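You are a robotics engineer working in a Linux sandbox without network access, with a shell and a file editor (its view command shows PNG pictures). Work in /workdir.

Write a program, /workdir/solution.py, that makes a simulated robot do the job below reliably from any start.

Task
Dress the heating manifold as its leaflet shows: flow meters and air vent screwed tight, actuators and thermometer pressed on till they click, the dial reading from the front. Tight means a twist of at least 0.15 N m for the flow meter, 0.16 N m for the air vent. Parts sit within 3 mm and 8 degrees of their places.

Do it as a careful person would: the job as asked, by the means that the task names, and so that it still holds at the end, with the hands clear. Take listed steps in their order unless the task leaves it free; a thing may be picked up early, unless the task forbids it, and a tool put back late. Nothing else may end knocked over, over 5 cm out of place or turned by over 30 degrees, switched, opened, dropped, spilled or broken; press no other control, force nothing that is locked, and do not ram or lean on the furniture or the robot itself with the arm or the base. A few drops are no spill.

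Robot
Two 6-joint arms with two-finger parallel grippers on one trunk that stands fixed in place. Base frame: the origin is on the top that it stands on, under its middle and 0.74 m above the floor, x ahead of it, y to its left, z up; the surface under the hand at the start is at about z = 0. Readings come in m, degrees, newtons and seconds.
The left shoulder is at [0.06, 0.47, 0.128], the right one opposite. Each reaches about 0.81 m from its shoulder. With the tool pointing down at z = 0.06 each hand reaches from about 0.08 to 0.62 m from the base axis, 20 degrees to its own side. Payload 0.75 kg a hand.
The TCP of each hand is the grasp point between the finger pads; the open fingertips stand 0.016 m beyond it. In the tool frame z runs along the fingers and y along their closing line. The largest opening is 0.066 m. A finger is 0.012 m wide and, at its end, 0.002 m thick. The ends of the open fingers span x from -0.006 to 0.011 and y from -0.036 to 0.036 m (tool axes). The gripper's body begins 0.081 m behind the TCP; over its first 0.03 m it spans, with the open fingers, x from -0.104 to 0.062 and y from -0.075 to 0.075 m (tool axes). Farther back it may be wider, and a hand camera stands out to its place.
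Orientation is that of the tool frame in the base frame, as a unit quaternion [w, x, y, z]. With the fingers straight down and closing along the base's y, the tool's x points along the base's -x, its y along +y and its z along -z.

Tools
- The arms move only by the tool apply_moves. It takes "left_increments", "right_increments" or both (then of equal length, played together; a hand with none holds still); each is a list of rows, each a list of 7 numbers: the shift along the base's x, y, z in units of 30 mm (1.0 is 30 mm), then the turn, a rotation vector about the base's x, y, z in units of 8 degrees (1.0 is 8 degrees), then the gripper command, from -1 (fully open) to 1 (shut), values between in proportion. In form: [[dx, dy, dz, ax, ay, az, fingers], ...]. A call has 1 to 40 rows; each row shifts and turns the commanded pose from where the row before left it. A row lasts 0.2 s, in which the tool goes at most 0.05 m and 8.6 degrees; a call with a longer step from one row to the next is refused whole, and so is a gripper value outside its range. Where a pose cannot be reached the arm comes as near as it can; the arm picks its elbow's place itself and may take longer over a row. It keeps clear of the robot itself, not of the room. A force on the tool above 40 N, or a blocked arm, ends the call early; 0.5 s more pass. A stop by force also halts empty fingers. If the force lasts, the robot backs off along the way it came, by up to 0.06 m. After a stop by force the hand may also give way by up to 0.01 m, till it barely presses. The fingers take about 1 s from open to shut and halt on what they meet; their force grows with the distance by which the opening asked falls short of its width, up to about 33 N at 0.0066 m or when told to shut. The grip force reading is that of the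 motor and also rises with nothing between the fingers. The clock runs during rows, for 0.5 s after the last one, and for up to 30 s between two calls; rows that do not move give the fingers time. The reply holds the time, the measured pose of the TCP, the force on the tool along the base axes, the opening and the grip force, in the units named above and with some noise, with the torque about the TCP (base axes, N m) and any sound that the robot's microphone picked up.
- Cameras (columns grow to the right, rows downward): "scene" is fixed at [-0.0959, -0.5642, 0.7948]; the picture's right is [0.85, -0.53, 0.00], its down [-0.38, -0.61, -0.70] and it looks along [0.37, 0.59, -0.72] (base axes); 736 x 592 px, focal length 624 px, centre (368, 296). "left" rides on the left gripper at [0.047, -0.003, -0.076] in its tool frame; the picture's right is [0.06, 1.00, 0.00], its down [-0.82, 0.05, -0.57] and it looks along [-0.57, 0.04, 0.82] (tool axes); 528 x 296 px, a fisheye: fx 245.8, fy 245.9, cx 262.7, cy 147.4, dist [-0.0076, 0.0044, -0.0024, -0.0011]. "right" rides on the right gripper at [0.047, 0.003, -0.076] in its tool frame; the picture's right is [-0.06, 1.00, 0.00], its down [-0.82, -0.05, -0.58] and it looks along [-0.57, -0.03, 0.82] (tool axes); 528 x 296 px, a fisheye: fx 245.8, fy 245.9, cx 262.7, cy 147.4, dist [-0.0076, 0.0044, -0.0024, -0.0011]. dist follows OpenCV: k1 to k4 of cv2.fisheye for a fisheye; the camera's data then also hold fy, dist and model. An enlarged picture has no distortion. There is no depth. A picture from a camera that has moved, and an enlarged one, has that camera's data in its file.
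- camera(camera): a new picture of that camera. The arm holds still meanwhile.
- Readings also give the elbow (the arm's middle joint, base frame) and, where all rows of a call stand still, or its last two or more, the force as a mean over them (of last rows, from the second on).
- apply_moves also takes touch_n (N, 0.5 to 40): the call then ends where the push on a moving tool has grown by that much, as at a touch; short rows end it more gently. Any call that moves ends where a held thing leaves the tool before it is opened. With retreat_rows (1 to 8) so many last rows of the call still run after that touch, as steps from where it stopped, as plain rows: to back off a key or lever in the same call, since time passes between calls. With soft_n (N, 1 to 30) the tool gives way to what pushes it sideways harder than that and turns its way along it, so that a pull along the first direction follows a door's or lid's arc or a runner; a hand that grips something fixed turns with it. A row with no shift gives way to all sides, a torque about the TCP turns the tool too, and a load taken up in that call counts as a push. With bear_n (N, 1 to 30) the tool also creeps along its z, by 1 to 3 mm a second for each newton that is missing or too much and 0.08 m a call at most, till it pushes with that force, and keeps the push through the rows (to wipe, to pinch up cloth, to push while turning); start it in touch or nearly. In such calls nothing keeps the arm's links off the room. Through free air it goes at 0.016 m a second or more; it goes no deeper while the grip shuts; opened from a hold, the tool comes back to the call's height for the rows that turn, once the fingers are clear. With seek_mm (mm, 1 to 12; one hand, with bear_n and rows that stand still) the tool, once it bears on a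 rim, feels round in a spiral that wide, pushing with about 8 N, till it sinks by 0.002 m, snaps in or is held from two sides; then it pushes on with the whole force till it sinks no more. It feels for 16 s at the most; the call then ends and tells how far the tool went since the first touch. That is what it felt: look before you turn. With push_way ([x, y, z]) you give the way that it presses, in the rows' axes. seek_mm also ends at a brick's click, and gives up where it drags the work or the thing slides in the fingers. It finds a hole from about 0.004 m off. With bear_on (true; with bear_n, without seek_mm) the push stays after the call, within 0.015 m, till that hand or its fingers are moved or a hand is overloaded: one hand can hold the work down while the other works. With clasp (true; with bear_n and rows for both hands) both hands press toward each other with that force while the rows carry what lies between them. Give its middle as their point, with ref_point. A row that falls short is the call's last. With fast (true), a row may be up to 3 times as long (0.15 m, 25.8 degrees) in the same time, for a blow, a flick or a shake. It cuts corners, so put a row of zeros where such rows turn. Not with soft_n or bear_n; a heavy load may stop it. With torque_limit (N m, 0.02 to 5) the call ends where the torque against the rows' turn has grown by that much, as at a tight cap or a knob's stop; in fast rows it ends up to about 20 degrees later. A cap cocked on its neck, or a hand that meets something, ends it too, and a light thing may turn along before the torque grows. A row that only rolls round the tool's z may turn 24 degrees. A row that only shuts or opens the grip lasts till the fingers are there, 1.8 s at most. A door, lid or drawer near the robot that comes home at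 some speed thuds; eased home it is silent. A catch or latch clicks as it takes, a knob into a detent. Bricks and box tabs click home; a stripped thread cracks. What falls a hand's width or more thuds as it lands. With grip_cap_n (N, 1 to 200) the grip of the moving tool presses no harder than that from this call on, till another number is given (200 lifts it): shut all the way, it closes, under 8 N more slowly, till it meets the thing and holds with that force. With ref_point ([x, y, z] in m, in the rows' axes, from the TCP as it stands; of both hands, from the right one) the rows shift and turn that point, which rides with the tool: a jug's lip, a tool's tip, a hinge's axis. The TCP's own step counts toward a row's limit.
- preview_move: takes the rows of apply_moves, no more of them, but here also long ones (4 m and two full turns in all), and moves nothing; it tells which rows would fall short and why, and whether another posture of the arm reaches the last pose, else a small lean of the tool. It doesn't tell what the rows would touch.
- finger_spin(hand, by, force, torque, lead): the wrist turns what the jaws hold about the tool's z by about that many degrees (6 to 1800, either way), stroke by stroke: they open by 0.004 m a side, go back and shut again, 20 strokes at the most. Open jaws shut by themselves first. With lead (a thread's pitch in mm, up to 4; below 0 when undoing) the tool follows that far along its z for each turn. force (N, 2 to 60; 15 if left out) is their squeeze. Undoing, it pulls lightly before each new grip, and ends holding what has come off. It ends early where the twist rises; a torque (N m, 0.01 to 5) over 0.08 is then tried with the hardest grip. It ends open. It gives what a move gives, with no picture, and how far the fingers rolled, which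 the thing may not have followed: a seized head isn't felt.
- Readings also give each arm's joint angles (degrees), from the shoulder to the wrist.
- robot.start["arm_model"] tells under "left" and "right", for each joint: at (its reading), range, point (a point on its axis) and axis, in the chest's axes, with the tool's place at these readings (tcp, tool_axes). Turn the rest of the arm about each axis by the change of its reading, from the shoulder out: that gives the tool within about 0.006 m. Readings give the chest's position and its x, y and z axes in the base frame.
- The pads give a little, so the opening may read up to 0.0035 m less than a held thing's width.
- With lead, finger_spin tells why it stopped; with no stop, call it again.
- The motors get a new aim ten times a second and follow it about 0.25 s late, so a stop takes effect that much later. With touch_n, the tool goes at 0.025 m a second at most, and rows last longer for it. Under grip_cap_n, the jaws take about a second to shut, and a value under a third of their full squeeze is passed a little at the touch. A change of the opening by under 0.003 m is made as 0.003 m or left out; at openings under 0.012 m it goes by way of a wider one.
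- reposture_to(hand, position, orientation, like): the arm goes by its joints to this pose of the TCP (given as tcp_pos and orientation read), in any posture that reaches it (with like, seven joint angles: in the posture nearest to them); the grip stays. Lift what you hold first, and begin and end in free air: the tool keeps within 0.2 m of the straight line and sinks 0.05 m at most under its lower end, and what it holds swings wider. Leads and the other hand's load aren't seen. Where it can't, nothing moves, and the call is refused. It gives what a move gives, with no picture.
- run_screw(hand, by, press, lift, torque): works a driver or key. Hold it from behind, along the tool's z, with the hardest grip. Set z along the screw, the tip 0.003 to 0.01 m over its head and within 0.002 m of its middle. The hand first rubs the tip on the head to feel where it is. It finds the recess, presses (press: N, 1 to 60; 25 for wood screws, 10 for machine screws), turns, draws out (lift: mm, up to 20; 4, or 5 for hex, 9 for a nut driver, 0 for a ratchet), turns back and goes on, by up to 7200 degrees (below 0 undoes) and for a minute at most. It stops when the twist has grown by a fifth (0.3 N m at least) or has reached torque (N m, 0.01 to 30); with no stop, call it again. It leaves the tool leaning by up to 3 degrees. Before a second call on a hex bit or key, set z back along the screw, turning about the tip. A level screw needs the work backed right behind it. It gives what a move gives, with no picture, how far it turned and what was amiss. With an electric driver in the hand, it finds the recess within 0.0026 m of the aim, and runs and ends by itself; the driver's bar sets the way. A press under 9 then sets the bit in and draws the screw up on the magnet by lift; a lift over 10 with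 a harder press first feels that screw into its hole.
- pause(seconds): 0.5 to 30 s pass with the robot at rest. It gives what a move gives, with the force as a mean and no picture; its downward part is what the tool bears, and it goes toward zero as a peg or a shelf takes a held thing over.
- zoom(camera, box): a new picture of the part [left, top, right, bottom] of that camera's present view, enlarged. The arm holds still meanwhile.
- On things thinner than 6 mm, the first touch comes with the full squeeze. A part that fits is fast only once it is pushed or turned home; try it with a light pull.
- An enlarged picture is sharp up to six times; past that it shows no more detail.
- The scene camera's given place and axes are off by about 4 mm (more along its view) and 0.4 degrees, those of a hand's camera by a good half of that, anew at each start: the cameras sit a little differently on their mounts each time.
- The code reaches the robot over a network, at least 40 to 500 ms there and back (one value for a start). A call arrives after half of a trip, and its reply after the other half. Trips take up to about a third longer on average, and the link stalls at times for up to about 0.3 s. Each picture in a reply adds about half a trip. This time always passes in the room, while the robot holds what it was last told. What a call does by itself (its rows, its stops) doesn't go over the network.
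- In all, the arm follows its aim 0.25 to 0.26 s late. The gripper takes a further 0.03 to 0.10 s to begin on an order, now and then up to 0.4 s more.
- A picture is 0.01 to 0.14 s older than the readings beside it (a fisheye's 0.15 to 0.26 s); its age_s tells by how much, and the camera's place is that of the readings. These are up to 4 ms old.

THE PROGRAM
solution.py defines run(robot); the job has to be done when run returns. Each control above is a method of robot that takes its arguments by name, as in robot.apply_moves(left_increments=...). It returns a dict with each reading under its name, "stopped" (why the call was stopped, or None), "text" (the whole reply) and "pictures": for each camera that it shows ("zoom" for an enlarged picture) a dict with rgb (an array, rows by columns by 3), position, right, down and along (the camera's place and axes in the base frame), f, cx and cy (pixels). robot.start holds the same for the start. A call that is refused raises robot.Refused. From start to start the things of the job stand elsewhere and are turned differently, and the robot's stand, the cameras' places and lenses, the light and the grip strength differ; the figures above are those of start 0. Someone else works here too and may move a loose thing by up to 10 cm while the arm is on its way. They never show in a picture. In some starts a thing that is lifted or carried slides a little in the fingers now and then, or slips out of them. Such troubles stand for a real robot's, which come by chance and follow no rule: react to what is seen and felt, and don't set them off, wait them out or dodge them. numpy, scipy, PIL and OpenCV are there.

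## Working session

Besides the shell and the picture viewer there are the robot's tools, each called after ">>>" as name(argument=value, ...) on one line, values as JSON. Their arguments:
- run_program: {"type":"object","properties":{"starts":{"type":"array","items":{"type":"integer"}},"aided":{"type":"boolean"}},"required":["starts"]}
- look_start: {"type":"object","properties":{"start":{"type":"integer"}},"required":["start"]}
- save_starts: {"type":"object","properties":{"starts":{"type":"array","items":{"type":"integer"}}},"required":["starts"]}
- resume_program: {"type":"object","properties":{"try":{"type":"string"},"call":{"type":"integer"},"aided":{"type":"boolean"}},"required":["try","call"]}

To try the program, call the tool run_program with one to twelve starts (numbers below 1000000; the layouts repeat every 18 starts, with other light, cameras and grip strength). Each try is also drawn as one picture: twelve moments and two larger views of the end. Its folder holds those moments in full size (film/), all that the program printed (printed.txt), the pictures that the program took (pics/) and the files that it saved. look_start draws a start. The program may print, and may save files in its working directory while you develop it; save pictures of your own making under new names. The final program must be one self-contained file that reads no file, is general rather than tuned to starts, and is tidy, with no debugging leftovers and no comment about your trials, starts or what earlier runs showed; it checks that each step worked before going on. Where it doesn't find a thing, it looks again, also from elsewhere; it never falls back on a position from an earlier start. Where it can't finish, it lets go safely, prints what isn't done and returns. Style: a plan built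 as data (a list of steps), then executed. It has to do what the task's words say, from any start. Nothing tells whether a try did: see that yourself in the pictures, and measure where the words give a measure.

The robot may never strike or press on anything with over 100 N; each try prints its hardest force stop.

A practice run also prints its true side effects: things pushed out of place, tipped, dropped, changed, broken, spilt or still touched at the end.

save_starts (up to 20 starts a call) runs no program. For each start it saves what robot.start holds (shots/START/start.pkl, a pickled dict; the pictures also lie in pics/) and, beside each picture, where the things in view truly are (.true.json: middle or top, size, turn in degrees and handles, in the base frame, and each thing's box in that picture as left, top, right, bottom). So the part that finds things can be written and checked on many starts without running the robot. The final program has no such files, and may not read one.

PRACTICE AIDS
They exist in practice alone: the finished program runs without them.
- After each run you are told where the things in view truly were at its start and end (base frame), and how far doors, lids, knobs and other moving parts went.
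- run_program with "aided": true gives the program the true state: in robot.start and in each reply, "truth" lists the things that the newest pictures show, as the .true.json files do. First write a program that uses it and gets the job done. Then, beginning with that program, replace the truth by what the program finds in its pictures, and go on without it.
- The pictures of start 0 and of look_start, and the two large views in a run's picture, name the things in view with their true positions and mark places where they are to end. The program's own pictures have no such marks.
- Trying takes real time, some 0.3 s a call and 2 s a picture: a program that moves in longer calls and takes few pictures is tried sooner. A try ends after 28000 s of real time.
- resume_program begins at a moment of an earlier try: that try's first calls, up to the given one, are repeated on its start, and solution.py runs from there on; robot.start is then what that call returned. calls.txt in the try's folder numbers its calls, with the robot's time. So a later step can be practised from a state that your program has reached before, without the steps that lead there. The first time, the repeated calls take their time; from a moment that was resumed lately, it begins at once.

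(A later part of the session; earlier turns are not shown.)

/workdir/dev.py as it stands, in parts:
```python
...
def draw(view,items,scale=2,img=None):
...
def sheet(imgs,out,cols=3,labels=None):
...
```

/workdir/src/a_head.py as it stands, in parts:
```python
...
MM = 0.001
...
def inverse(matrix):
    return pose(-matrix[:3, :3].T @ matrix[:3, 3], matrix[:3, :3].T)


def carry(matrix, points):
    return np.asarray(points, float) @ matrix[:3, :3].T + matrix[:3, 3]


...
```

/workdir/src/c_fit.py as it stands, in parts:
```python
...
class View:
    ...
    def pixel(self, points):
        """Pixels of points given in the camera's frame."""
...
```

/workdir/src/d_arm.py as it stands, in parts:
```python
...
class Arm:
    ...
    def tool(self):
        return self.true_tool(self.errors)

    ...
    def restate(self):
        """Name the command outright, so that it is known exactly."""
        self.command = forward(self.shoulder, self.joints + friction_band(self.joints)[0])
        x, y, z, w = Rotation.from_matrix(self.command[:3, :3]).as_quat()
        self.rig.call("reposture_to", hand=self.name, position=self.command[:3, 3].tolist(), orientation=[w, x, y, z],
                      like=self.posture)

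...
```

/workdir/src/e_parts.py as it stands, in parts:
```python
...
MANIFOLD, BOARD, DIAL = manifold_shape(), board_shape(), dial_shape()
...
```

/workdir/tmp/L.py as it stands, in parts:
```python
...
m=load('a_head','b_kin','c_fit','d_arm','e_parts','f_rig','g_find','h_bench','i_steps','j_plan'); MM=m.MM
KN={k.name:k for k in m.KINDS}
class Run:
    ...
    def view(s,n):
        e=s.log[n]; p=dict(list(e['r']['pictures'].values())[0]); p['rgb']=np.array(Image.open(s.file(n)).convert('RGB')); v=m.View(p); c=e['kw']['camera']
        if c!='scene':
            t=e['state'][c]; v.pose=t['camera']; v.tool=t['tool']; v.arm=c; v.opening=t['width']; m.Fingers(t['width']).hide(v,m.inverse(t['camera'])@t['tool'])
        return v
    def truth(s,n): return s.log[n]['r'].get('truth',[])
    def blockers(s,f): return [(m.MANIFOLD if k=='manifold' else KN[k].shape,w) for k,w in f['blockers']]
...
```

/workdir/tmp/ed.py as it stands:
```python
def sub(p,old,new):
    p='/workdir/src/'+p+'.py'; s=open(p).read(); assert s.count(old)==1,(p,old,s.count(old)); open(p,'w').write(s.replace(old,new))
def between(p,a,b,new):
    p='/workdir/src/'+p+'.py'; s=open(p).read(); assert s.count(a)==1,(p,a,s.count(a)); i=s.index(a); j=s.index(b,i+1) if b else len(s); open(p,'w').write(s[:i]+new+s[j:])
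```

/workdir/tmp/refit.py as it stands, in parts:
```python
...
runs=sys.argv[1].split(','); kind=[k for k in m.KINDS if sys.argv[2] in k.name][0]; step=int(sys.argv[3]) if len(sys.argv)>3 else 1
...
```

>>> run_program(starts=[0,1,3,4,5,6,7,8,10,13,16,17], aided=true)

```text
start 0: the program ran to its end; ended at 1235 s after 546 calls; force stops 0; side effects: none; picture: runs/027_start0/film.png
truly, at the start (base frame, m): heating manifold middle [0.313, 0.009, 0.061], turned -18.0 degrees; adapter ring middle [0.292, 0.401, 0.017], turned -63.0 degrees; adapter ring middle [0.29, 0.229, 0.017], turned -40.0 degrees; adapter ring middle [0.193, 0.355, 0.015], turned -178.0 degrees; actuator middle [0.392, 0.392, 0.03], turned 131.0 degrees; actuator middle [0.387, 0.274, 0.036], turned -91.0 degrees; actuator middle [0.386, 0.199, 0.036], turned -91.0 degrees; flow meter middle [0.391, -0.231, 0.049], turned -91.0 degrees; flow meter middle [0.391, -0.291, 0.049], turned -91.0 degrees; flow meter middle [0.39, -0.351, 0.049], turned -91.0 degrees; air vent middle [0.281, -0.24, 0.046], turned -91.0 degrees; dial thermometer middle [0.28, -0.33, 0.03], turned -91.0 degrees; manifold kit board middle [0.344, -0.005, 0.017], turned -91.0 degrees; manifold leaflet middle [0.623, 0.086, 0.133], turned -90.0 degrees
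truly, at the end (base frame, m): heating manifold middle [0.313, 0.009, 0.061], turned -18.0 degrees; adapter ring middle [0.351, -0.05, 0.1], turned -97.0 degrees; adapter ring middle [0.294, -0.032, 0.1], turned -140.0 degrees; adapter ring middle [0.237, -0.013, 0.1], turned -169.0 degrees; actuator middle [0.237, -0.013, 0.128], turned -124.0 degrees; actuator middle [0.294, -0.032, 0.128], turned -124.0 degrees; actuator middle [0.351, -0.05, 0.128], turned -109.0 degrees; flow meter middle [0.323, 0.058, 0.126], turned -72.0 degrees; flow meter middle [0.38, 0.04, 0.126], turned 146.0 degrees; flow meter middle [0.266, 0.077, 0.126], turned -44.0 degrees; air vent middle [0.511, 0.101, 0.017], turned 5.0 degrees; dial thermometer middle [0.28, -0.329, 0.03], turned -91.0 degrees; wax tin middle [0.23, 0.635, 0.01], turned -90.0 degrees; yellow carton middle [0.265, 0.715, 0.009], turned -84.0 degrees; brown mailer right inner wall middle [0.103, 0.709, 0.002], turned to 0.0 degrees (shut 90.0, open 0.0); brown mailer right lid wing middle [0.276, 0.796, 0.002], turned to 0.0 degrees (shut 90.0, open 0.0)
truly, parts that move: brown mailer right inner wall turns from 90 (shut) to 0 (open) degrees: 0 at the start, 0 to 0 on the way, 0 at the end; brown mailer right lid wing turns from 90 (shut) to 0 (open) degrees: 0 at the start, 0 to 0 on the way, 0 at the end; brown mailer right wall top turns from 90 (shut) to 0 (open) degrees: 0 at the start, 0 to 0 on the way, 0 at the end
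set in the air vent: the air vent isn't in its place
set in the air vent: there is no air vent that a hand can take
set in the air vent: there is no air vent that a hand can take
set in the adapter ring 3: the left arm was stopped: out of reach
set in the adapter ring 1: the left arm was stopped: out of reach
set in the thermometer: the dial thermometer isn't where it was
set in the thermometer: the dial thermometer isn't where it was
set in the thermometer: the dial thermometer isn't where it was
Not done: set in the air vent; set in the thermometer
calls 546 sim 1235 s real 2258 s

start 1: the program ran to its end; ended at 930 s after 435 calls; force stops 0; side effects: none; picture: runs/027_start1/film.png
truly, at the start (base frame, m): heating manifold middle [0.313, -0.027, 0.061], turned -91.0 degrees; adapter ring middle [0.213, 0.326, 0.017], turned -137.0 degrees; adapter ring middle [0.284, 0.333, 0.017], turned -107.0 degrees; adapter ring middle [0.192, 0.259, 0.017], turned 103.0 degrees; actuator middle [0.379, 0.391, 0.03], turned -151.0 degrees; actuator middle [0.378, 0.252, 0.036], turned -91.0 degrees; actuator middle [0.377, 0.177, 0.036], turned -91.0 degrees; flow meter middle [0.38, -0.253, 0.049], turned -91.0 degrees; flow meter middle [0.379, -0.313, 0.049], turned -91.0 degrees; flow meter middle [0.378, -0.373, 0.049], turned -91.0 degrees; air vent middle [0.269, -0.261, 0.046], turned -91.0 degrees; dial thermometer middle [0.268, -0.351, 0.03], turned -91.0 degrees; manifold kit board middle [0.333, -0.027, 0.017], turned -91.0 degrees; manifold leaflet middle [0.651, -0.055, 0.133], turned -89.0 degrees
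truly, at the end (base frame, m): heating manifold middle [0.313, -0.026, 0.061], turned -91.0 degrees; adapter ring middle [0.268, -0.02, 0.1], turned -168.0 degrees; adapter ring middle [0.267, -0.08, 0.1], turned -140.0 degrees; adapter ring middle [0.269, 0.04, 0.1], turned 147.0 degrees; actuator middle [0.27, 0.039, 0.128], turned -96.0 degrees; actuator middle [0.268, -0.081, 0.128], turned -122.0 degrees; actuator middle [0.269, -0.021, 0.128], turned -93.0 degrees; flow meter middle [0.365, 0.038, 0.126], turned -165.0 degrees; flow meter middle [0.364, -0.022, 0.126], turned -30.0 degrees; flow meter middle [0.363, -0.082, 0.126], turned -47.0 degrees; air vent middle [0.361, -0.145, 0.123], turned -86.0 degrees; dial thermometer middle [0.268, -0.351, 0.03], turned -91.0 degrees; wax tin middle [0.23, 0.635, 0.01], turned -90.0 degrees; yellow carton middle [0.265, 0.715, 0.009], turned -84.0 degrees; brown mailer right inner wall middle [0.103, 0.709, 0.002], turned to 0.0 degrees (shut 90.0, open 0.0); brown mailer right lid wing middle [0.276, 0.796, 0.002], turned to 0.0 degrees (shut 90.0, open 0.0)
truly, parts that move: brown mailer right inner wall turns from 90 (shut) to 0 (open) degrees: 0 at the start, 0 to 0 on the way, 0 at the end; brown mailer right lid wing turns from 90 (shut) to 0 (open) degrees: 0 at the start, 0 to 0 on the way, 0 at the end
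set in the thermometer: the dial thermometer isn't where it was
set in the thermometer: there is no dial thermometer that a hand can take
set in the thermometer: there is no dial thermometer that a hand can take
Not done: set in the thermometer
calls 435 sim 930 s real 1792 s

start 3: the program ran to its end; ended at 1247 s after 531 calls; force stops 2, the hardest at 40 N; side effects: none; picture: runs/027_start3/film.png
truly, at the start (base frame, m): heating manifold middle [0.326, 0.037, 0.061], turned 0.0 degrees; adapter ring middle [0.274, 0.194, 0.017], turned 131.0 degrees; adapter ring middle [0.303, 0.349, 0.017], turned -78.0 degrees; adapter ring middle [0.043, 0.195, 0.008], turned -91.0 degrees; actuator middle [0.389, 0.389, 0.03], turned 92.0 degrees; actuator middle [0.371, 0.267, 0.03], turned 37.0 degrees; actuator middle [0.393, 0.185, 0.03], turned -82.0 degrees; flow meter middle [0.395, -0.23, 0.049], turned -90.0 degrees; flow meter middle [0.395, -0.29, 0.049], turned -90.0 degrees; flow meter middle [0.395, -0.35, 0.049], turned -90.0 degrees; air vent middle [0.285, -0.24, 0.046], turned -90.0 degrees; dial thermometer middle [0.285, -0.33, 0.03], turned -90.0 degrees; manifold kit board middle [0.345, -0.005, 0.017], turned -90.0 degrees; manifold leaflet middle [0.618, 0.048, 0.133], turned -92.0 degrees
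truly, at the end (base frame, m): heating manifold middle [0.326, 0.037, 0.061], turned 0.0 degrees; adapter ring middle [0.321, -0.007, 0.1], turned 101.0 degrees; adapter ring middle [0.381, -0.008, 0.1], turned 146.0 degrees; adapter ring middle [0.261, -0.007, 0.1], turned -61.0 degrees; actuator middle [0.385, 0.389, 0.03], turned 174.0 degrees; actuator middle [0.381, -0.008, 0.128], turned -42.0 degrees; actuator middle [0.389, 0.217, 0.03], turned -95.0 degrees; flow meter middle [0.321, 0.087, 0.13], turned -120.0 degrees; flow meter middle [0.261, 0.087, 0.126], turned 5.0 degrees; flow meter middle [0.395, -0.35, 0.049], turned -95.0 degrees; air vent middle [0.444, 0.087, 0.123], turned 140.0 degrees; dial thermometer middle [0.285, -0.33, 0.03], turned -90.0 degrees; wax tin middle [0.23, 0.635, 0.01], turned -90.0 degrees; yellow carton middle [0.265, 0.715, 0.009], turned -84.0 degrees; brown mailer right inner wall middle [0.103, 0.709, 0.002], turned to 0.0 degrees (shut 90.0, open 0.0); brown mailer right lid wing middle [0.276, 0.796, 0.002], turned to 0.0 degrees (shut 90.0, open 0.0)
truly, parts that move: brown mailer right inner wall turns from 90 (shut) to 0 (open) degrees: 0 at the start, 0 to 0 on the way, 0 at the end; brown mailer right lid wing turns from 90 (shut) to 0 (open) degrees: 0 at the start, 0 to 0 on the way, 0 at the end
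set in the flow meter 3: the flow meter doesn't show between the fingers
set in the flow meter 3: the flow meter doesn't show between the fingers
set in the flow meter 3: the flow meter doesn't show between the fingers
set in the flow meter 2: the flow meter 2 isn't in its place
set in the flow meter 2: the right arm was stopped: stopped in row 22 (right hand): the force on the tool passed its limit at 40 N (the readings are from after the stop); the commanded pose is now the measured one
set in the flow meter 2: the right arm was stopped: stopped in row 23 (right hand): the force on the tool passed its limit at 40 N (the readings are from after the stop); the commanded pose is now the measured one
screw tight the flow meter 1: the flow meter 1 binds before it is home
set in the actuator 2: the actuator doesn't show between the fingers
set in the actuator 2: there is no actuator that a hand can take
set in the actuator 2: there is no actuator that a hand can take
set in the actuator 1: there is no actuator that a hand can take
set in the actuator 1: there is no actuator that a hand can take
set in the actuator 1: there is no actuator that a hand can take
set in the thermometer: there is no dial thermometer that a hand can take
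set in the thermometer: there is no dial thermometer that a hand can take
set in the thermometer: there is no dial thermometer that a hand can take
Not done: set in the flow meter 3; set in the flow meter 2; set in the actuator 2; set in the actuator 1; set in the thermometer
calls 531 sim 1247 s real 2232 s

start 4: the program ran to its end; ended at 1354 s after 605 calls; force stops 0; side effects: none; picture: runs/027_start4/film.png
truly, at the start (base frame, m): heating manifold middle [0.321, -0.01, 0.061], turned -91.0 degrees; adapter ring middle [0.226, 0.363, 0.017], turned 140.0 degrees; adapter ring middle [0.196, 0.068, 0.017], turned -139.0 degrees; adapter ring middle [0.212, 0.241, 0.017], turned 46.0 degrees; actuator middle [0.396, 0.403, 0.03], turned 156.0 degrees; actuator middle [0.38, 0.259, 0.03], turned 180.0 degrees; actuator middle [0.384, 0.194, 0.036], turned -91.0 degrees; flow meter middle [0.387, -0.236, 0.049], turned -91.0 degrees; flow meter middle [0.386, -0.296, 0.049], turned -91.0 degrees; flow meter middle [0.386, -0.356, 0.049], turned -91.0 degrees; air vent middle [0.277, -0.244, 0.046], turned -91.0 degrees; dial thermometer middle [0.276, -0.334, 0.03], turned -91.0 degrees; manifold kit board middle [0.341, -0.01, 0.017], turned -91.0 degrees; manifold leaflet middle [0.643, 0.085, 0.133], turned -92.0 degrees
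truly, at the end (base frame, m): heating manifold middle [0.32, -0.01, 0.061], turned -91.0 degrees; adapter ring middle [0.274, -0.064, 0.1], turned 96.0 degrees; adapter ring middle [0.276, 0.055, 0.1], turned -65.0 degrees; adapter ring middle [0.275, -0.005, 0.1], turned 61.0 degrees; actuator middle [0.247, 0.602, 0.021], turned -62.0 degrees; actuator middle [0.276, 0.055, 0.128], turned 54.0 degrees; actuator middle [0.275, -0.065, 0.128], turned -121.0 degrees; flow meter middle [0.37, -0.006, 0.126], turned -62.0 degrees; flow meter middle [0.371, 0.054, 0.126], turned -123.0 degrees; flow meter middle [0.369, -0.066, 0.126], turned -42.0 degrees; air vent middle [0.368, -0.129, 0.123], turned -90.0 degrees; dial thermometer middle [0.276, -0.334, 0.03], turned -91.0 degrees; wax tin middle [0.227, 0.64, 0.01], turned -92.0 degrees; yellow carton middle [0.265, 0.715, 0.009], turned -84.0 degrees; brown mailer right inner wall middle [0.103, 0.709, 0.002], turned to 0.0 degrees (shut 90.0, open 0.0); brown mailer right lid wing middle [0.276, 0.796, 0.002], turned to 0.0 degrees (shut 90.0, open 0.0)
truly, parts that move: brown mailer right inner wall turns from 90 (shut) to 0 (open) degrees: 0 at the start, 0 to 0 on the way, 0 at the end; brown mailer right lid wing turns from 90 (shut) to 0 (open) degrees: 0 at the start, 0 to 0 on the way, 0 at the end; brown mailer right wall top turns from 90 (shut) to 0 (open) degrees: 0 at the start, 0 to 0 on the way, 0 at the end
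set in the actuator 2: the actuator doesn't show between the fingers
set in the actuator 2: the left arm was stopped: stopped in row 6 (left hand): the held thing left the tool; the commanded pose is now the measured one
set in the actuator 2: the actuator doesn't show between the fingers
set in the actuator 1: the actuator doesn't show between the fingers
set in the thermometer: there is no dial thermometer that a hand can take
set in the thermometer: the dial thermometer isn't where it was
set in the thermometer: there is no dial thermometer that a hand can take
Not done: set in the actuator 2; set in the thermometer
calls 605 sim 1354 s real 2403 s

start 5: the program ran to its end; ended at 1344 s after 532 calls; force stops 0; side effects: none; picture: runs/027_start5/film.png
truly, at the start (base frame, m): heating manifold middle [0.322, -0.111, 0.061], turned -90.0 degrees; adapter ring middle [0.293, 0.303, 0.017], turned -169.0 degrees; adapter ring middle [0.232, 0.307, 0.017], turned 95.0 degrees; adapter ring middle [0.197, 0.09, 0.017], turned -43.0 degrees; actuator middle [0.37, 0.242, 0.03], turned 85.0 degrees; actuator middle [0.385, 0.168, 0.036], turned -90.0 degrees; actuator middle [0.384, 0.093, 0.036], turned -90.0 degrees; flow meter middle [0.391, -0.337, 0.049], turned -90.0 degrees; flow meter middle [0.39, -0.397, 0.049], turned -90.0 degrees; flow meter middle [0.39, -0.457, 0.049], turned -90.0 degrees; air vent middle [0.28, -0.346, 0.046], turned -90.0 degrees; dial thermometer middle [0.28, -0.436, 0.03], turned -90.0 degrees; manifold kit board middle [0.342, -0.111, 0.017], turned -90.0 degrees; manifold leaflet middle [0.643, -0.094, 0.133], turned -84.0 degrees
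truly, at the end (base frame, m): heating manifold middle [0.322, -0.111, 0.061], turned -91.0 degrees; adapter ring middle [0.278, -0.046, 0.1], turned -138.0 degrees; adapter ring middle [0.278, -0.106, 0.1], turned 44.0 degrees; adapter ring middle [0.277, -0.166, 0.1], turned -105.0 degrees; actuator middle [0.278, -0.046, 0.128], turned 13.0 degrees; actuator middle [0.277, -0.166, 0.128], turned -110.0 degrees; actuator middle [0.277, -0.106, 0.128], turned -106.0 degrees; flow meter middle [0.372, -0.167, 0.126], turned -114.0 degrees; flow meter middle [0.372, -0.107, 0.126], turned -91.0 degrees; flow meter middle [0.373, -0.047, 0.126], turned -76.0 degrees; air vent middle [0.371, -0.23, 0.123], turned -147.0 degrees; dial thermometer middle [0.28, -0.436, 0.03], turned -90.0 degrees; wax tin middle [0.23, 0.535, 0.01], turned -90.0 degrees; yellow carton middle [0.265, 0.615, 0.009], turned -84.0 degrees; brown mailer right lid wing middle [0.276, 0.696, 0.002], turned to 0.0 degrees (shut 90.0, open 0.0); brown mailer right back ear middle [0.189, 0.685, 0.002], turned to 0.0 degrees (shut 90.0, open 0.0)
truly, parts that move: brown mailer right lid wing turns from 90 (shut) to 0 (open) degrees: 0 at the start, 0 to 0 on the way, 0 at the end; brown mailer right back ear turns from 90 (shut) to 0 (open) degrees: 0 at the start, 0 to 0 on the way, 0 at the end; brown mailer right inner wall turns from 90 (shut) to 0 (open) degrees: 0 at the start, 0 to 0 on the way, 0 at the end; brown mailer right wall top turns from 90 (shut) to 0 (open) degrees: 0 at the start, 0 to 0 on the way, 0 at the end
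set in the flow meter 3: the right arm was stopped: stopped in row 5 (right hand): the held thing left the tool; the commanded pose is now the measured one
set in the actuator 1: there is no actuator that a hand can take
set in the actuator 1: the actuator isn't where it was
set in the thermometer: there is no dial thermometer that a hand can take
set in the thermometer: there is no dial thermometer that a hand can take
set in the thermometer: the dial thermometer isn't where it was
Not done: set in the thermometer
calls 532 sim 1344 s real 2431 s

start 6: the program ran to its end; ended at 1519 s after 593 calls; force stops 0; side effects: none; picture: runs/027_start6/film.png
truly, at the start (base frame, m): heating manifold middle [0.307, -0.062, 0.061], turned 10.0 degrees; adapter ring middle [0.187, 0.189, 0.014], turned -175.0 degrees; adapter ring middle [0.183, 0.297, 0.013], turned -82.0 degrees; adapter ring middle [0.213, 0.401, 0.017], turned -25.0 degrees; actuator middle [0.385, 0.35, 0.036], turned -90.0 degrees; actuator middle [0.381, 0.288, 0.03], turned -115.0 degrees; actuator middle [0.385, 0.2, 0.036], turned -90.0 degrees; flow meter middle [0.395, -0.23, 0.049], turned -90.0 degrees; flow meter middle [0.395, -0.29, 0.049], turned -90.0 degrees; flow meter middle [0.395, -0.35, 0.049], turned -90.0 degrees; air vent middle [0.285, -0.24, 0.046], turned -90.0 degrees; dial thermometer middle [0.285, -0.33, 0.03], turned -90.0 degrees; manifold kit board middle [0.345, -0.005, 0.017], turned -90.0 degrees; manifold leaflet middle [0.636, -0.062, 0.133], turned -90.0 degrees
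truly, at the end (base frame, m): heating manifold middle [0.306, -0.06, 0.061], turned 10.0 degrees; adapter ring middle [0.309, -0.106, 0.1], turned -67.0 degrees; adapter ring middle [0.25, -0.116, 0.1], turned 26.0 degrees; adapter ring middle [0.368, -0.095, 0.1], turned 102.0 degrees; actuator middle [0.368, -0.095, 0.128], turned -6.0 degrees; actuator middle [0.38, 0.287, 0.03], turned -92.0 degrees; actuator middle [0.309, -0.105, 0.128], turned -94.0 degrees; flow meter middle [0.351, -0.001, 0.126], turned -94.0 degrees; flow meter middle [0.233, -0.023, 0.126], turned -61.0 degrees; flow meter middle [0.292, -0.012, 0.126], turned -122.0 degrees; air vent middle [0.413, 0.01, 0.123], turned -80.0 degrees; dial thermometer middle [0.43, -0.083, 0.109], turned 10.0 degrees; wax tin middle [0.23, 0.635, 0.01], turned -90.0 degrees; yellow carton middle [0.265, 0.715, 0.009], turned -84.0 degrees; brown mailer right lid wing middle [0.276, 0.796, 0.002], turned to 0.0 degrees (shut 90.0, open 0.0)
truly, parts that move: brown mailer right lid wing turns from 90 (shut) to 0 (open) degrees: 0 at the start, 0 to 0 on the way, 0 at the end
screw tight the flow meter 1: the flow meter 1 binds before it is home
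set in the actuator 2: there is no actuator that a hand can take
set in the actuator 1: there is no actuator that a hand can take
set in the actuator 1: there is no actuator that a hand can take
set in the actuator 1: there is no actuator that a hand can take
set in the thermometer: there is no dial thermometer that a hand can take
set in the thermometer: there is no dial thermometer that a hand can take
Not done: set in the actuator 1
calls 593 sim 1519 s real 2692 s

start 7: the program ran to its end; ended at 1495 s after 643 calls; force stops 0; side effects: heat head1 is still touched; picture: runs/027_start7/film.png
truly, at the start (base frame, m): heating manifold middle [0.335, -0.02, 0.061], turned -103.0 degrees; adapter ring middle [0.07, 0.253, 0.008], turned 125.0 degrees; adapter ring middle [0.24, 0.262, 0.017], turned -167.0 degrees; adapter ring middle [0.232, 0.423, 0.014], turned -163.0 degrees; actuator middle [0.373, 0.388, 0.03], turned 164.0 degrees; actuator middle [0.385, 0.275, 0.036], turned -90.0 degrees; actuator middle [0.385, 0.2, 0.036], turned -90.0 degrees; flow meter middle [0.395, -0.23, 0.049], turned -90.0 degrees; flow meter middle [0.395, -0.29, 0.049], turned -90.0 degrees; flow meter middle [0.395, -0.35, 0.049], turned -90.0 degrees; air vent middle [0.285, -0.24, 0.046], turned -90.0 degrees; dial thermometer middle [0.304, -0.334, 0.03], turned -152.0 degrees; manifold kit board middle [0.345, -0.005, 0.017], turned -90.0 degrees; manifold leaflet middle [0.628, -0.108, 0.133], turned -90.0 degrees
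truly, at the end (base frame, m): heating manifold middle [0.334, -0.02, 0.061], turned -104.0 degrees; adapter ring middle [0.306, 0.054, 0.1], turned 29.0 degrees; adapter ring middle [0.277, -0.063, 0.1], turned 166.0 degrees; adapter ring middle [0.292, -0.005, 0.1], turned 50.0 degrees; actuator middle [0.369, 0.389, 0.03], turned 171.0 degrees; actuator middle [0.288, -0.008, 0.152], turned -123.0 degrees; actuator middle [0.278, -0.063, 0.128], turned -118.0 degrees; flow meter middle [0.384, -0.027, 0.126], turned -102.0 degrees; flow meter middle [0.398, 0.031, 0.126], turned -77.0 degrees; flow meter middle [0.507, 0.088, 0.015], turned -80.0 degrees; air vent middle [0.355, -0.147, 0.123], turned -88.0 degrees; dial thermometer middle [0.315, -0.334, 0.022], turned -133.0 degrees; manifold kit board middle [0.345, -0.005, 0.017], turned -90.0 degrees; manifold leaflet middle [0.628, -0.108, 0.133], turned -90.0 degrees
truly, parts that move: brown mailer right inner wall turns from 90 (shut) to 0 (open) degrees: 0 at the start, 0 to 0 on the way, 0 at the end; brown mailer right lid wing turns from 90 (shut) to 0 (open) degrees: 0 at the start, 0 to 0 on the way, 0 at the end; brown mailer right back ear turns from 90 (shut) to 0 (open) degrees: 0 at the start, 0 to 0 on the way, 0 at the end
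set in the flow meter 1: the flow meter 1 isn't in its place
set in the flow meter 3: there is no flow meter that a hand can take
set in the flow meter 3: there is no flow meter that a hand can take
set in the flow meter 3: there is no flow meter that a hand can take
set in the actuator 3: the left arm was stopped: stopped in row 6 (left hand): the held thing left the tool; the commanded pose is now the measured one
set in the actuator 3: there is no actuator that a hand can take
set in the actuator 2: the actuator isn't where it was
set in the actuator 2: there is no actuator that a hand can take
calls 643 sim 1495 s real 2700 s

start 8: the program ran to its end; ended at 1165 s after 551 calls; force stops 0; side effects: none; picture: runs/027_start8/film.png
truly, at the start (base frame, m): heating manifold middle [0.32, -0.017, 0.061], turned -91.0 degrees; adapter ring middle [0.265, 0.383, 0.017], turned -124.0 degrees; adapter ring middle [0.218, 0.186, 0.017], turned 10.0 degrees; adapter ring middle [0.205, 0.278, 0.017], turned 152.0 degrees; actuator middle [0.385, 0.337, 0.036], turned -91.0 degrees; actuator middle [0.384, 0.262, 0.036], turned -91.0 degrees; actuator middle [0.383, 0.187, 0.036], turned -91.0 degrees; flow meter middle [0.387, -0.243, 0.049], turned -91.0 degrees; flow meter middle [0.386, -0.303, 0.049], turned -91.0 degrees; flow meter middle [0.386, -0.363, 0.049], turned -91.0 degrees; air vent middle [0.277, -0.251, 0.046], turned -91.0 degrees; dial thermometer middle [0.276, -0.341, 0.03], turned -91.0 degrees; manifold kit board middle [0.34, -0.017, 0.017], turned -91.0 degrees; manifold leaflet middle [0.655, -0.042, 0.133], turned -96.0 degrees
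truly, at the end (base frame, m): heating manifold middle [0.32, -0.017, 0.061], turned -91.0 degrees; adapter ring middle [0.274, -0.072, 0.1], turned -165.0 degrees; adapter ring middle [0.275, 0.049, 0.1], turned 23.0 degrees; adapter ring middle [0.275, -0.012, 0.1], turned 136.0 degrees; actuator middle [0.274, -0.071, 0.128], turned -136.0 degrees; actuator middle [0.275, -0.011, 0.128], turned -136.0 degrees; actuator middle [0.275, 0.049, 0.128], turned -76.0 degrees; flow meter middle [0.37, -0.013, 0.126], turned -78.0 degrees; flow meter middle [0.37, 0.047, 0.126], turned -110.0 degrees; flow meter middle [0.369, -0.073, 0.126], turned -59.0 degrees; air vent middle [0.368, -0.136, 0.123], turned -88.0 degrees; dial thermometer middle [0.276, -0.342, 0.03], turned -91.0 degrees; wax tin middle [0.23, 0.635, 0.01], turned -90.0 degrees; yellow carton middle [0.265, 0.715, 0.009], turned -84.0 degrees; brown mailer right inner wall middle [0.103, 0.709, 0.002], turned to 0.0 degrees (shut 90.0, open 0.0); brown mailer right lid wing middle [0.276, 0.796, 0.002], turned to 0.0 degrees (shut 90.0, open 0.0)
truly, parts that move: brown mailer right inner wall turns from 90 (shut) to 0 (open) degrees: 0 at the start, 0 to 0 on the way, 0 at the end; brown mailer right lid wing turns from 90 (shut) to 0 (open) degrees: 0 at the start, 0 to 0 on the way, 0 at the end; brown mailer right wall top turns from 90 (shut) to 0 (open) degrees: 0 at the start, 0 to 0 on the way, 0 at the end
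screw tight the air vent: the air vent isn't in its place
screw tight the air vent: there is no air vent that a hand can take
screw tight the air vent: there is no air vent that a hand can take
set in the thermometer: the dial thermometer isn't where it was
set in the thermometer: there is no dial thermometer that a hand can take
set in the thermometer: the dial thermometer isn't where it was
Not done: screw tight the air vent; set in the thermometer
calls 551 sim 1165 s real 2140 s

start 10: the program ran to its end; ended at 1297 s after 564 calls; force stops 0; side effects: none; picture: runs/027_start10/film.png
truly, at the start (base frame, m): heating manifold middle [0.326, -0.118, 0.061], turned -90.0 degrees; adapter ring middle [0.202, 0.027, 0.017], turned 9.0 degrees; adapter ring middle [0.2, 0.254, 0.017], turned 159.0 degrees; adapter ring middle [0.298, 0.234, 0.017], turned 46.0 degrees; actuator middle [0.404, 0.265, 0.03], turned -76.0 degrees; actuator middle [0.403, 0.146, 0.03], turned -3.0 degrees; actuator middle [0.387, 0.087, 0.036], turned -90.0 degrees; flow meter middle [0.395, -0.343, 0.049], turned -90.0 degrees; flow meter middle [0.395, -0.403, 0.049], turned -90.0 degrees; flow meter middle [0.395, -0.463, 0.049], turned -90.0 degrees; air vent middle [0.285, -0.353, 0.046], turned -90.0 degrees; dial thermometer middle [0.285, -0.443, 0.03], turned -90.0 degrees; manifold kit board middle [0.346, -0.118, 0.017], turned -90.0 degrees; manifold leaflet middle [0.636, -0.132, 0.133], turned -96.0 degrees
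truly, at the end (base frame, m): heating manifold middle [0.326, -0.118, 0.061], turned -90.0 degrees; adapter ring middle [0.28, -0.172, 0.1], turned 40.0 degrees; adapter ring middle [0.281, -0.053, 0.1], turned 161.0 degrees; adapter ring middle [0.281, -0.112, 0.1], turned 16.0 degrees; actuator middle [0.28, -0.173, 0.129], turned 134.0 degrees; actuator middle [0.281, -0.113, 0.128], turned 78.0 degrees; actuator middle [0.281, -0.053, 0.128], turned -95.0 degrees; flow meter middle [0.376, -0.053, 0.126], turned -100.0 degrees; flow meter middle [0.375, -0.173, 0.126], turned -72.0 degrees; flow meter middle [0.376, -0.113, 0.126], turned -91.0 degrees; air vent middle [0.375, -0.236, 0.123], turned -91.0 degrees; dial thermometer middle [0.284, -0.443, 0.03], turned -90.0 degrees; wax tin middle [0.23, 0.535, 0.01], turned -90.0 degrees; yellow carton middle [0.265, 0.615, 0.009], turned -84.0 degrees; brown mailer right lid wing middle [0.276, 0.696, 0.002], turned to 0.0 degrees (shut 90.0, open 0.0); brown mailer right back ear middle [0.188, 0.685, 0.002], turned to 0.0 degrees (shut 90.0, open 0.0)
truly, parts that move: brown mailer right lid wing turns from 90 (shut) to 0 (open) degrees: 0 at the start, 0 to 0 on the way, 0 at the end; brown mailer right back ear turns from 90 (shut) to 0 (open) degrees: 0 at the start, 0 to 0 on the way, 0 at the end
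set in the actuator 3: the actuator isn't where it was
set in the actuator 2: the left arm was stopped: stopped in row 5 (left hand): the held thing left the tool; the commanded pose is now the measured one
set in the thermometer: there is no dial thermometer that a hand can take
set in the thermometer: the dial thermometer isn't where it was
set in the thermometer: the dial thermometer isn't where it was
Not done: set in the thermometer
calls 564 sim 1297 s real 2426 s

start 13: the program ran to its end; ended at 1067 s after 503 calls; force stops 0; side effects: none; picture: runs/027_start13/film.png
truly, at the start (base frame, m): heating manifold middle [0.331, -0.023, 0.061], turned -178.0 degrees; adapter ring middle [0.113, 0.194, 0.008], turned 178.0 degrees; adapter ring middle [0.191, 0.13, 0.015], turned 108.0 degrees; adapter ring middle [0.253, 0.292, 0.017], turned 147.0 degrees; actuator middle [0.376, 0.363, 0.03], turned 97.0 degrees; actuator middle [0.376, 0.295, 0.03], turned -99.0 degrees; actuator middle [0.395, 0.189, 0.03], turned -95.0 degrees; flow meter middle [0.395, -0.23, 0.049], turned -90.0 degrees; flow meter middle [0.395, -0.29, 0.049], turned -90.0 degrees; flow meter middle [0.395, -0.35, 0.049], turned -90.0 degrees; air vent middle [0.285, -0.24, 0.046], turned -90.0 degrees; dial thermometer middle [0.285, -0.33, 0.03], turned -90.0 degrees; manifold kit board middle [0.345, -0.005, 0.017], turned -90.0 degrees; manifold leaflet middle [0.65, 0.026, 0.133], turned -93.0 degrees
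truly, at the end (base frame, m): heating manifold middle [0.33, -0.025, 0.061], turned -178.0 degrees; adapter ring middle [0.334, 0.021, 0.1], turned -135.0 degrees; adapter ring middle [0.274, 0.018, 0.1], turned 126.0 degrees; adapter ring middle [0.394, 0.023, 0.1], turned 180.0 degrees; actuator middle [0.334, 0.02, 0.128], turned -84.0 degrees; actuator middle [0.394, 0.023, 0.128], turned -129.0 degrees; actuator middle [0.274, 0.018, 0.128], turned 81.0 degrees; flow meter middle [0.337, -0.074, 0.126], turned -87.0 degrees; flow meter middle [0.397, -0.072, 0.126], turned -88.0 degrees; flow meter middle [0.277, -0.077, 0.126], turned -59.0 degrees; air vent middle [0.214, -0.079, 0.123], turned -53.0 degrees; dial thermometer middle [0.285, -0.33, 0.03], turned -90.0 degrees; wax tin middle [0.23, 0.635, 0.01], turned -90.0 degrees; yellow carton middle [0.265, 0.715, 0.009], turned -84.0 degrees; brown mailer right inner wall middle [0.103, 0.709, 0.002], turned to 0.0 degrees (shut 90.0, open 0.0); brown mailer right lid wing middle [0.276, 0.796, 0.002], turned to 0.0 degrees (shut 90.0, open 0.0)
truly, parts that move: brown mailer right inner wall turns from 90 (shut) to 0 (open) degrees: 0 at the start, 0 to 0 on the way, 0 at the end; brown mailer right lid wing turns from 90 (shut) to 0 (open) degrees: 0 at the start, 0 to 0 on the way, 0 at the end
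set in the actuator 2: the actuator doesn't show between the fingers
set in the thermometer: the dial thermometer isn't where it was
set in the thermometer: the dial thermometer isn't where it was
set in the thermometer: the dial thermometer isn't where it was
Not done: set in the thermometer
calls 503 sim 1067 s real 1940 s

start 16: the program ran to its end; ended at 1607 s after 587 calls; force stops 1, the hardest at 40 N; side effects: heat meter2 on the floor; picture: runs/027_start16/film.png
truly, at the start (base frame, m): heating manifold middle [0.317, -0.045, 0.061], turned 10.0 degrees; adapter ring middle [0.247, 0.192, 0.017], turned -7.0 degrees; adapter ring middle [0.246, 0.107, 0.017], turned 166.0 degrees; adapter ring middle [0.178, 0.121, 0.012], turned 62.0 degrees; actuator middle [0.385, 0.35, 0.036], turned -90.0 degrees; actuator middle [0.365, 0.237, 0.03], turned -166.0 degrees; actuator middle [0.364, 0.116, 0.03], turned -152.0 degrees; flow meter middle [0.395, -0.23, 0.049], turned -90.0 degrees; flow meter middle [0.395, -0.29, 0.049], turned -90.0 degrees; flow meter middle [0.395, -0.35, 0.049], turned -90.0 degrees; air vent middle [0.285, -0.24, 0.046], turned -90.0 degrees; dial thermometer middle [0.285, -0.311, 0.03], turned -134.0 degrees; manifold kit board middle [0.345, -0.005, 0.017], turned -90.0 degrees; manifold leaflet middle [0.654, 0.006, 0.133], turned -89.0 degrees
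truly, at the end (base frame, m): heating manifold middle [0.317, -0.045, 0.061], turned 10.0 degrees; adapter ring middle [0.379, -0.079, 0.1], turned -164.0 degrees; adapter ring middle [0.261, -0.1, 0.1], turned 34.0 degrees; adapter ring middle [0.32, -0.09, 0.1], turned 173.0 degrees; actuator middle [0.379, -0.08, 0.128], turned -141.0 degrees; actuator middle [0.362, 0.235, 0.03], turned -146.0 degrees; actuator middle [0.364, 0.114, 0.03], turned -105.0 degrees; flow meter middle [0.304, 0.004, 0.126], turned -56.0 degrees; flow meter middle [0.363, 0.014, 0.127], turned -150.0 degrees; flow meter middle [0.936, -0.243, -0.727], turned -50.0 degrees; air vent middle [0.425, 0.025, 0.123], turned -96.0 degrees; dial thermometer middle [0.285, -0.3, 0.022], turned -147.0 degrees; manifold kit board middle [0.345, -0.005, 0.017], turned -90.0 degrees; manifold leaflet middle [0.654, 0.006, 0.133], turned -89.0 degrees
truly, parts that move: brown mailer right inner wall turns from 90 (shut) to 0 (open) degrees: 0 at the start, 0 to 0 on the way, 0 at the end; brown mailer right wall top turns from 90 (shut) to 0 (open) degrees: 0 at the start, 0 to 0 on the way, 0 at the end
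screw tight the flow meter 3: the flow meter 3 isn't in its place
screw tight the flow meter 3: the flow meter has slid too far in the fingers
screw tight the flow meter 3: the right arm was stopped: stopped in row 7 (right hand): the force on the tool passed its limit at 40 N (the readings are from after the stop); the commanded pose is now the measured one
set in the flow meter 1: there is no flow meter that a hand can take
set in the flow meter 1: there is no flow meter that a hand can take
set in the flow meter 1: there is no flow meter that a hand can take
set in the adapter ring 2: the adapter ring isn't where it was
set in the actuator 2: there is no actuator that a hand can take
set in the actuator 2: there is no actuator that a hand can take
set in the actuator 2: there is no actuator that a hand can take
set in the actuator 1: there is no actuator that a hand can take
set in the actuator 1: there is no actuator that a hand can take
calls 587 sim 1607 s real 2708 s

start 17: the program ran to its end; ended at 1547 s after 615 calls; force stops 0; side effects: none; picture: runs/027_start17/film.png
truly, at the start (base frame, m): heating manifold middle [0.325, -0.005, 0.061], turned -90.0 degrees; adapter ring middle [0.066, 0.311, 0.008], turned -78.0 degrees; adapter ring middle [0.239, 0.411, 0.017], turned 97.0 degrees; adapter ring middle [0.191, 0.113, 0.015], turned -27.0 degrees; actuator middle [0.393, 0.404, 0.03], turned -172.0 degrees; actuator middle [0.395, 0.306, 0.03], turned -82.0 degrees; actuator middle [0.375, 0.213, 0.03], turned 140.0 degrees; flow meter middle [0.395, -0.23, 0.049], turned -90.0 degrees; flow meter middle [0.395, -0.29, 0.049], turned -90.0 degrees; flow meter middle [0.395, -0.35, 0.049], turned -90.0 degrees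; air vent middle [0.285, -0.24, 0.046], turned -90.0 degrees; dial thermometer middle [0.267, -0.321, 0.03], turned -132.0 degrees; manifold kit board middle [0.345, -0.005, 0.017], turned -90.0 degrees; manifold leaflet middle [0.639, 0.077, 0.133], turned -91.0 degrees
truly, at the end (base frame, m): heating manifold middle [0.324, -0.005, 0.061], turned -90.0 degrees; adapter ring middle [0.28, 0.06, 0.1], turned -123.0 degrees; adapter ring middle [0.279, -0.059, 0.1], turned 38.0 degrees; adapter ring middle [0.279, 0.001, 0.1], turned -133.0 degrees; actuator middle [0.279, 0.0, 0.128], turned -132.0 degrees; actuator middle [0.279, -0.06, 0.128], turned -40.0 degrees; actuator middle [0.374, 0.214, 0.03], turned 143.0 degrees; flow meter middle [0.374, -0.001, 0.126], turned -75.0 degrees; flow meter middle [0.375, 0.059, 0.126], turned -120.0 degrees; flow meter middle [0.374, -0.061, 0.126], turned -58.0 degrees; air vent middle [0.374, -0.124, 0.123], turned -83.0 degrees; dial thermometer middle [0.255, -0.321, 0.022], turned -116.0 degrees; manifold kit board middle [0.345, -0.005, 0.017], turned -90.0 degrees; manifold leaflet middle [0.639, 0.077, 0.133], turned -91.0 degrees; wax tin middle [0.23, 0.635, 0.01], turned -90.0 degrees
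truly, parts that move: brown mailer right inner wall turns from 90 (shut) to 0 (open) degrees: 0 at the start, 0 to 0 on the way, 0 at the end; brown mailer right lid wing turns from 90 (shut) to 0 (open) degrees: 0 at the start, 0 to 0 on the way, 0 at the end; brown mailer right back ear turns from 90 (shut) to 0 (open) degrees: 0 at the start, 0 to 0 on the way, 0 at the end
set in the adapter ring 2: the adapter ring isn't where it was
set in the adapter ring 2: there is no adapter ring that a hand can take
set in the adapter ring 1: there is no adapter ring that a hand can take
set in the actuator 3: the left hand has no clear way to [0.3 0.3 0.2]
set in the actuator 1: there is no actuator that a hand can take
calls 615 sim 1547 s real 2715 s
```

```bash
cd /workdir
cat > tmp/t.sh <<'E'
#!/bin/bash
awk -v a=$2 -v b=$3 '/^ *[0-9]+ +[0-9]+ /{n=$1} n>=a && n<=b' /workdir/runs/$1/trace.txt | grep -vE "^ *[0-9]+ +[0-9]+ +(survey|park|put|aim|recover|sweep ->|see_load ->)" | sed -E 's/^ *([0-9]+) +[0-9]+ +/\1 /; s/ +/ /g; s/\[ /[/g; s/truetilt/tt/; s/adapter |dial //' | cut -c1-${4:-150}
E
chmod +x tmp/t.sh; for s in 0 1 3 4 5 6 7 8 10 13 16 17; do echo "S$s: $(grep SETBACK runs/027_start$s/trace.txt | grep -v "no dial" | sed -E 's/^ *([0-9]+) +[0-9]+ +SETBACK in ([a-z_]+).*/\1:\2/' | tr '\n' ' ')"; done; tmp/t.sh 027_start1 330 440 | grep -i therm | head -8
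```

```text
S0: 236:see_mounted 359:go 410:go 527:take 535:take 543:take 
S1: 416:take 
S3: 54:see_load 74:see_load 100:see_load 131:see_mounted 144:go 166:go 432:see_load 
S4: 441:see_load 463:go 478:see_load 501:see_load 597:take 
S5: 159:take 404:take 529:take 
S6: 
S7: 67:see_mounted 580:go 621:take 
S8: 307:see_mounted 529:take 548:take 
S10: 341:take 429:go 553:take 561:take 
S13: 384:see_load 484:take 492:take 500:take 
S16: 97:see_mounted 112:aim 139:aim 467:take 
S17: 383:take 532:go 
409 ===== set in the thermometer
 <thermometer [268.1 -352.2 38. ] tilt 49 sup 0.78 ev 105 err [6.4 4.5 0.7] tt 0 dyaw -7.7>
413 take (right, <thermometer [268.1 -352.2 38. ] tilt 49 sup 0.78 ev 105 err [6.4 4.5 0.7] tt 0 dyaw -7.7>, [-10.2 2.7 27.2]/105)
416 fit <thermometer [267.2 -350.1 41.6] tilt 49 sup 0.57 ev 14 err [0.7 -7.5 4.2] tt 0 dyaw -34.0> moved [-0.8 2. 3.6]
416 SETBACK in take the thermometer isn't where it was
 <thermometer [270.9 -351.5 32.5] tilt 53 sup 0.76 ev 104 err [10.1 -5.9 -4.2] tt 0 dyaw -37.5>
```

```bash
cd /workdir/tmp; cat >> L.py <<'E'
def crop(v,P,kind,items=(),size=300,mm=45):
    c=m.carry(m.inverse(v.pose),P); p=v.pixel(c); r=mm*MM*v.f/c[2]; im=draw(v,items,3)
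    M=np.array([[6*r/size,0,3*(p[0]-r)],[0,6*r/size,3*(p[1]-r)]]); return cv2.warpAffine(im,M,(size,size),flags=cv2.INTER_LINEAR|cv2.WARP_INVERSE_MAP)
def crops(cases,cols=5,size=300,mm=45):
    ims=[];lab=[]
    for d,n,k in cases:
        R=RUNS.setdefault(d,None) or RUNS.__setitem__(d,Run(d)) or RUNS[d]; v=R.view(n); f=[f for f in R.log[n].get('fits',[]) if k in f['kind']]
        if f:
            f=f[-1]; K=KN[f['kind']]; v.pose=f['eye']; ims.append(crop(v,m.carry(f['pose'],m.UP*K.middle),K,[(K.shape,m.inverse(f['eye'])@f['pose'],[(a,m.inverse(f['eye'])@w) for a,w in R.blockers(f)])],size,mm))
        else:
            t=min([t for t in R.truth(n) if k in t['name']],key=lambda t:np.linalg.norm((t['centre']-v.tool[:3,3])[:2])); ims.append(crop(v,t['centre'],None,[],size,mm))
        lab.append(f'{d[-7:]} {n}')
    sheet(ims,'/workdir/tmp/o.png',cols,lab)
RUNS={}
E
python3 - <<'E'
from L import *
s='027_start'
crops([(s+'1',413,'therm'),(s+'1',416,'therm'),(s+'3',54,'flow'),(s+'3',131,'flow'),(s+'8',307,'vent'),(s+'3',432,'actu'),(s+'4',441,'actu'),(s+'4',478,'actu'),(s+'13',384,'actu'),(s+'16',97,'flow')],mm=55)
E
```

```text
(no output)
```

```bash
cd /workdir; tmp/t.sh 027_start0 224 236; echo; tmp/t.sh 027_start7 52 67; echo;  tmp/t.sh 027_start16 52 97; echo; tmp/t.sh 027_start3 50 54;  tmp/t.sh 027_start3 118 131
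```

```text
224 fit <air vent [437.9 17.8 157.5] tilt 1 sup 0.92 ev 163 err [0.9 0.7 0.5] tt 0> moved [-0. -0.1 0.1]
224 learn -> sup 0.83 n 162 err [0.6 0.9 0. ] -0.4
231 !! the right tool went since the first touch: [0.0009, 0.0017, -0.0054]
232 lower -> True off [-1.3 -1.3 -0.1] F [3.3 2.6 -0.1]
234 !! heard: thud
236 learn -> sup 0.90 n 156 err [0.6 1. 0. ] -0.4
236 fit <air vent [441.4 20.2 136.5] tilt 0 sup 0.00 ev 0 err [-69.6 -80.8 111.5] tt 90> moved [0. 0. -0.]
236 SETBACK in see_mounted the air vent isn't in its place

52 shut_on -> 24.4 [400.6 -347.6 48.5]/163
55 fit <flow meter [398.3 34.8 153.7] tilt 2 sup 0.71 ev 58 err [1.1 3.6 -4.8] tt 0> moved [0.6 0.8 -2.2]
55 learn -> sup 0.75 n 315 err [1.1 1.6 0. ] 1.1
57 fit <flow meter [398.3 32.1 141.2] tilt 0 sup 0.73 ev 64 err [1.3 3.1 -4.3] tt 2> moved [0.1 0.2 -0.2]
57 learn -> sup 0.81 n 267 err [1.1 1.7 0. ] 1.0
63 lower -> True off [-0.1 -2.6 2.2] F [9.3 11.9 16.1]
67 learn -> sup 0.77 n 440 err [1.2 1.9 0. ] 0.1
67 fit <flow meter [399.5 34.3 122.7] tilt 0 sup 0.00 ev 0 err [-8.5 -34.7 22.2] tt 91> moved [0. 0. -0.]
67 SETBACK in see_mounted the flow meter 1 isn't in its place

52 fit <flow meter [360.9 8.1 150.1] tilt 0 sup 0.79 ev 80 err [0.9 -5.9 -1.4] tt 0> moved [-0.3 0.2 -0.5]
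52 learn -> sup 0.76 n 275 err [-1.2 -5.1 0. ] -1.2
54 fit <flow meter [363. 8.4 143.6] tilt 0 sup 0.77 ev 73 err [0. -5.6 -0.9] tt 1> moved [-0.1 -0.2 0.6]
54 learn -> sup 0.75 n 265 err [-1.3 -5.2 0. ] -1.1
59 lower -> True off [0.1 0. -0.6] F [8.3 14.5 14.1]
63 learn -> sup 0.80 n 368 err [-1.1 -5. 0. ] -1.1
63 fit <flow meter [362. 7.5 122.5] tilt 1 sup 0.81 ev 120 err [-1.1 -6.6 0. ] tt 0> moved [-0.5 -0.8 -0.4]
63 see_mounted -> flow meter 3 z 4.2 above seat, spin 0.0
63 ===== done real 92 s cpu 7 s
63 ===== screw tight the flow meter 3
63 longest_stroke -> left lean 8 130
67 learn -> sup 0.81 n 482 err [-1. -5. 0.] -1.1
67 fit <flow meter [361.2 7.6 125.2] tilt 3 sup 0.69 ev 67 err [-2.2 -6.5 2.7] tt 0> moved [-1.7 -0.5 3.5]
67 see_mounted -> flow meter 3 z 7.7 above seat, spin -0.3
71 shut_on -> 24.4 [364.4 8.5 129.2]/172
72 stroke -> False twist 0.04 off [1.2 1.4 1. ] F [-10.5 14.7 0. ]
75 shut_on -> 24.2 [365.5 9.2 128.8]/172
76 stroke -> False twist 0.06 off [0.6 0.1 0.5] F [-6.7 8.5 -0.8]
79 shut_on -> 24.6 [365.5 8.9 128.9]/172
80 stroke -> False twist 0.03 off [0.7 0.5 0.6] F [-14.7 20.2 0.2]
83 shut_on -> 24.6 [365.3 8.8 129.1]/172
84 stroke -> False twist 0.03 off [0.7 0.3 0.7] F [-12.6 17.2 0.1]
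87 shut_on -> 24.4 [364.8 8.5 128.3]/172
88 stroke -> False twist 0.04 off [1.1 0.8 -0.5] F [0.3 0.6 4.7]
91 shut_on -> 24.4 [366.9 8.9 127.6]/172
92 stroke -> False twist 0.03 off [-0.4 -0.9 -0.8] F [-14.4 18.8 -1.5]
97 learn -> sup 0.82 n 472 err [-1. -5.1 0. ] -1.2
97 fit <flow meter [358.9 6.4 127.9] tilt 2 sup 0.63 ev 44 err [-4.4 -7.7 8.4] tt 0> moved [-3.8 -1.2 2.6]
97 SETBACK in see_mounted the flow meter 3 isn't in its place

50 shut_on -> 24.6 [399. -278.3 48.1]/157
54 fit <flow meter [383.1 90.4 142.5] tilt 0 sup 0.00 ev 0 err [3.1 3.4 1. ] tt 2> moved [0. -0. -0.]
54 SETBACK in see_load the flow meter doesn't show between the fingers
118 shut_on -> 24.6 [398.6 -227.7 49.3]/156
121 fit <flow meter [323.5 92.4 155. ] tilt 0 sup 0.73 ev 65 err [2.5 3.4 -0.5] tt 1> moved [-0. 0.2 0. ]
121 learn -> sup 0.76 n 411 err [2.1 4.4 0. ] 0.3
123 fit <flow meter [323. 91.3 140.1] tilt 1 sup 0.71 ev 60 err [2. 3.4 -0.4] tt 1> moved [-0. -0. 0.1]
123 learn -> sup 0.75 n 385 err [2.1 4.1 0. ] 0.3
127 lower -> True off [-0. 0.3 0.1] F [3.9 10.6 12.8]
131 learn -> sup 0.79 n 448 err [2.3 4.1 0. ] 0.5
131 fit <flow meter [320.9 87. 122.1] tilt 2 sup 0.65 ev 53 err [-0. 0.2 -0.4] tt 0> moved [-2.2 -3.9 -0.5]
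131 SETBACK in see_mounted the flow meter 2 isn't in its place
```

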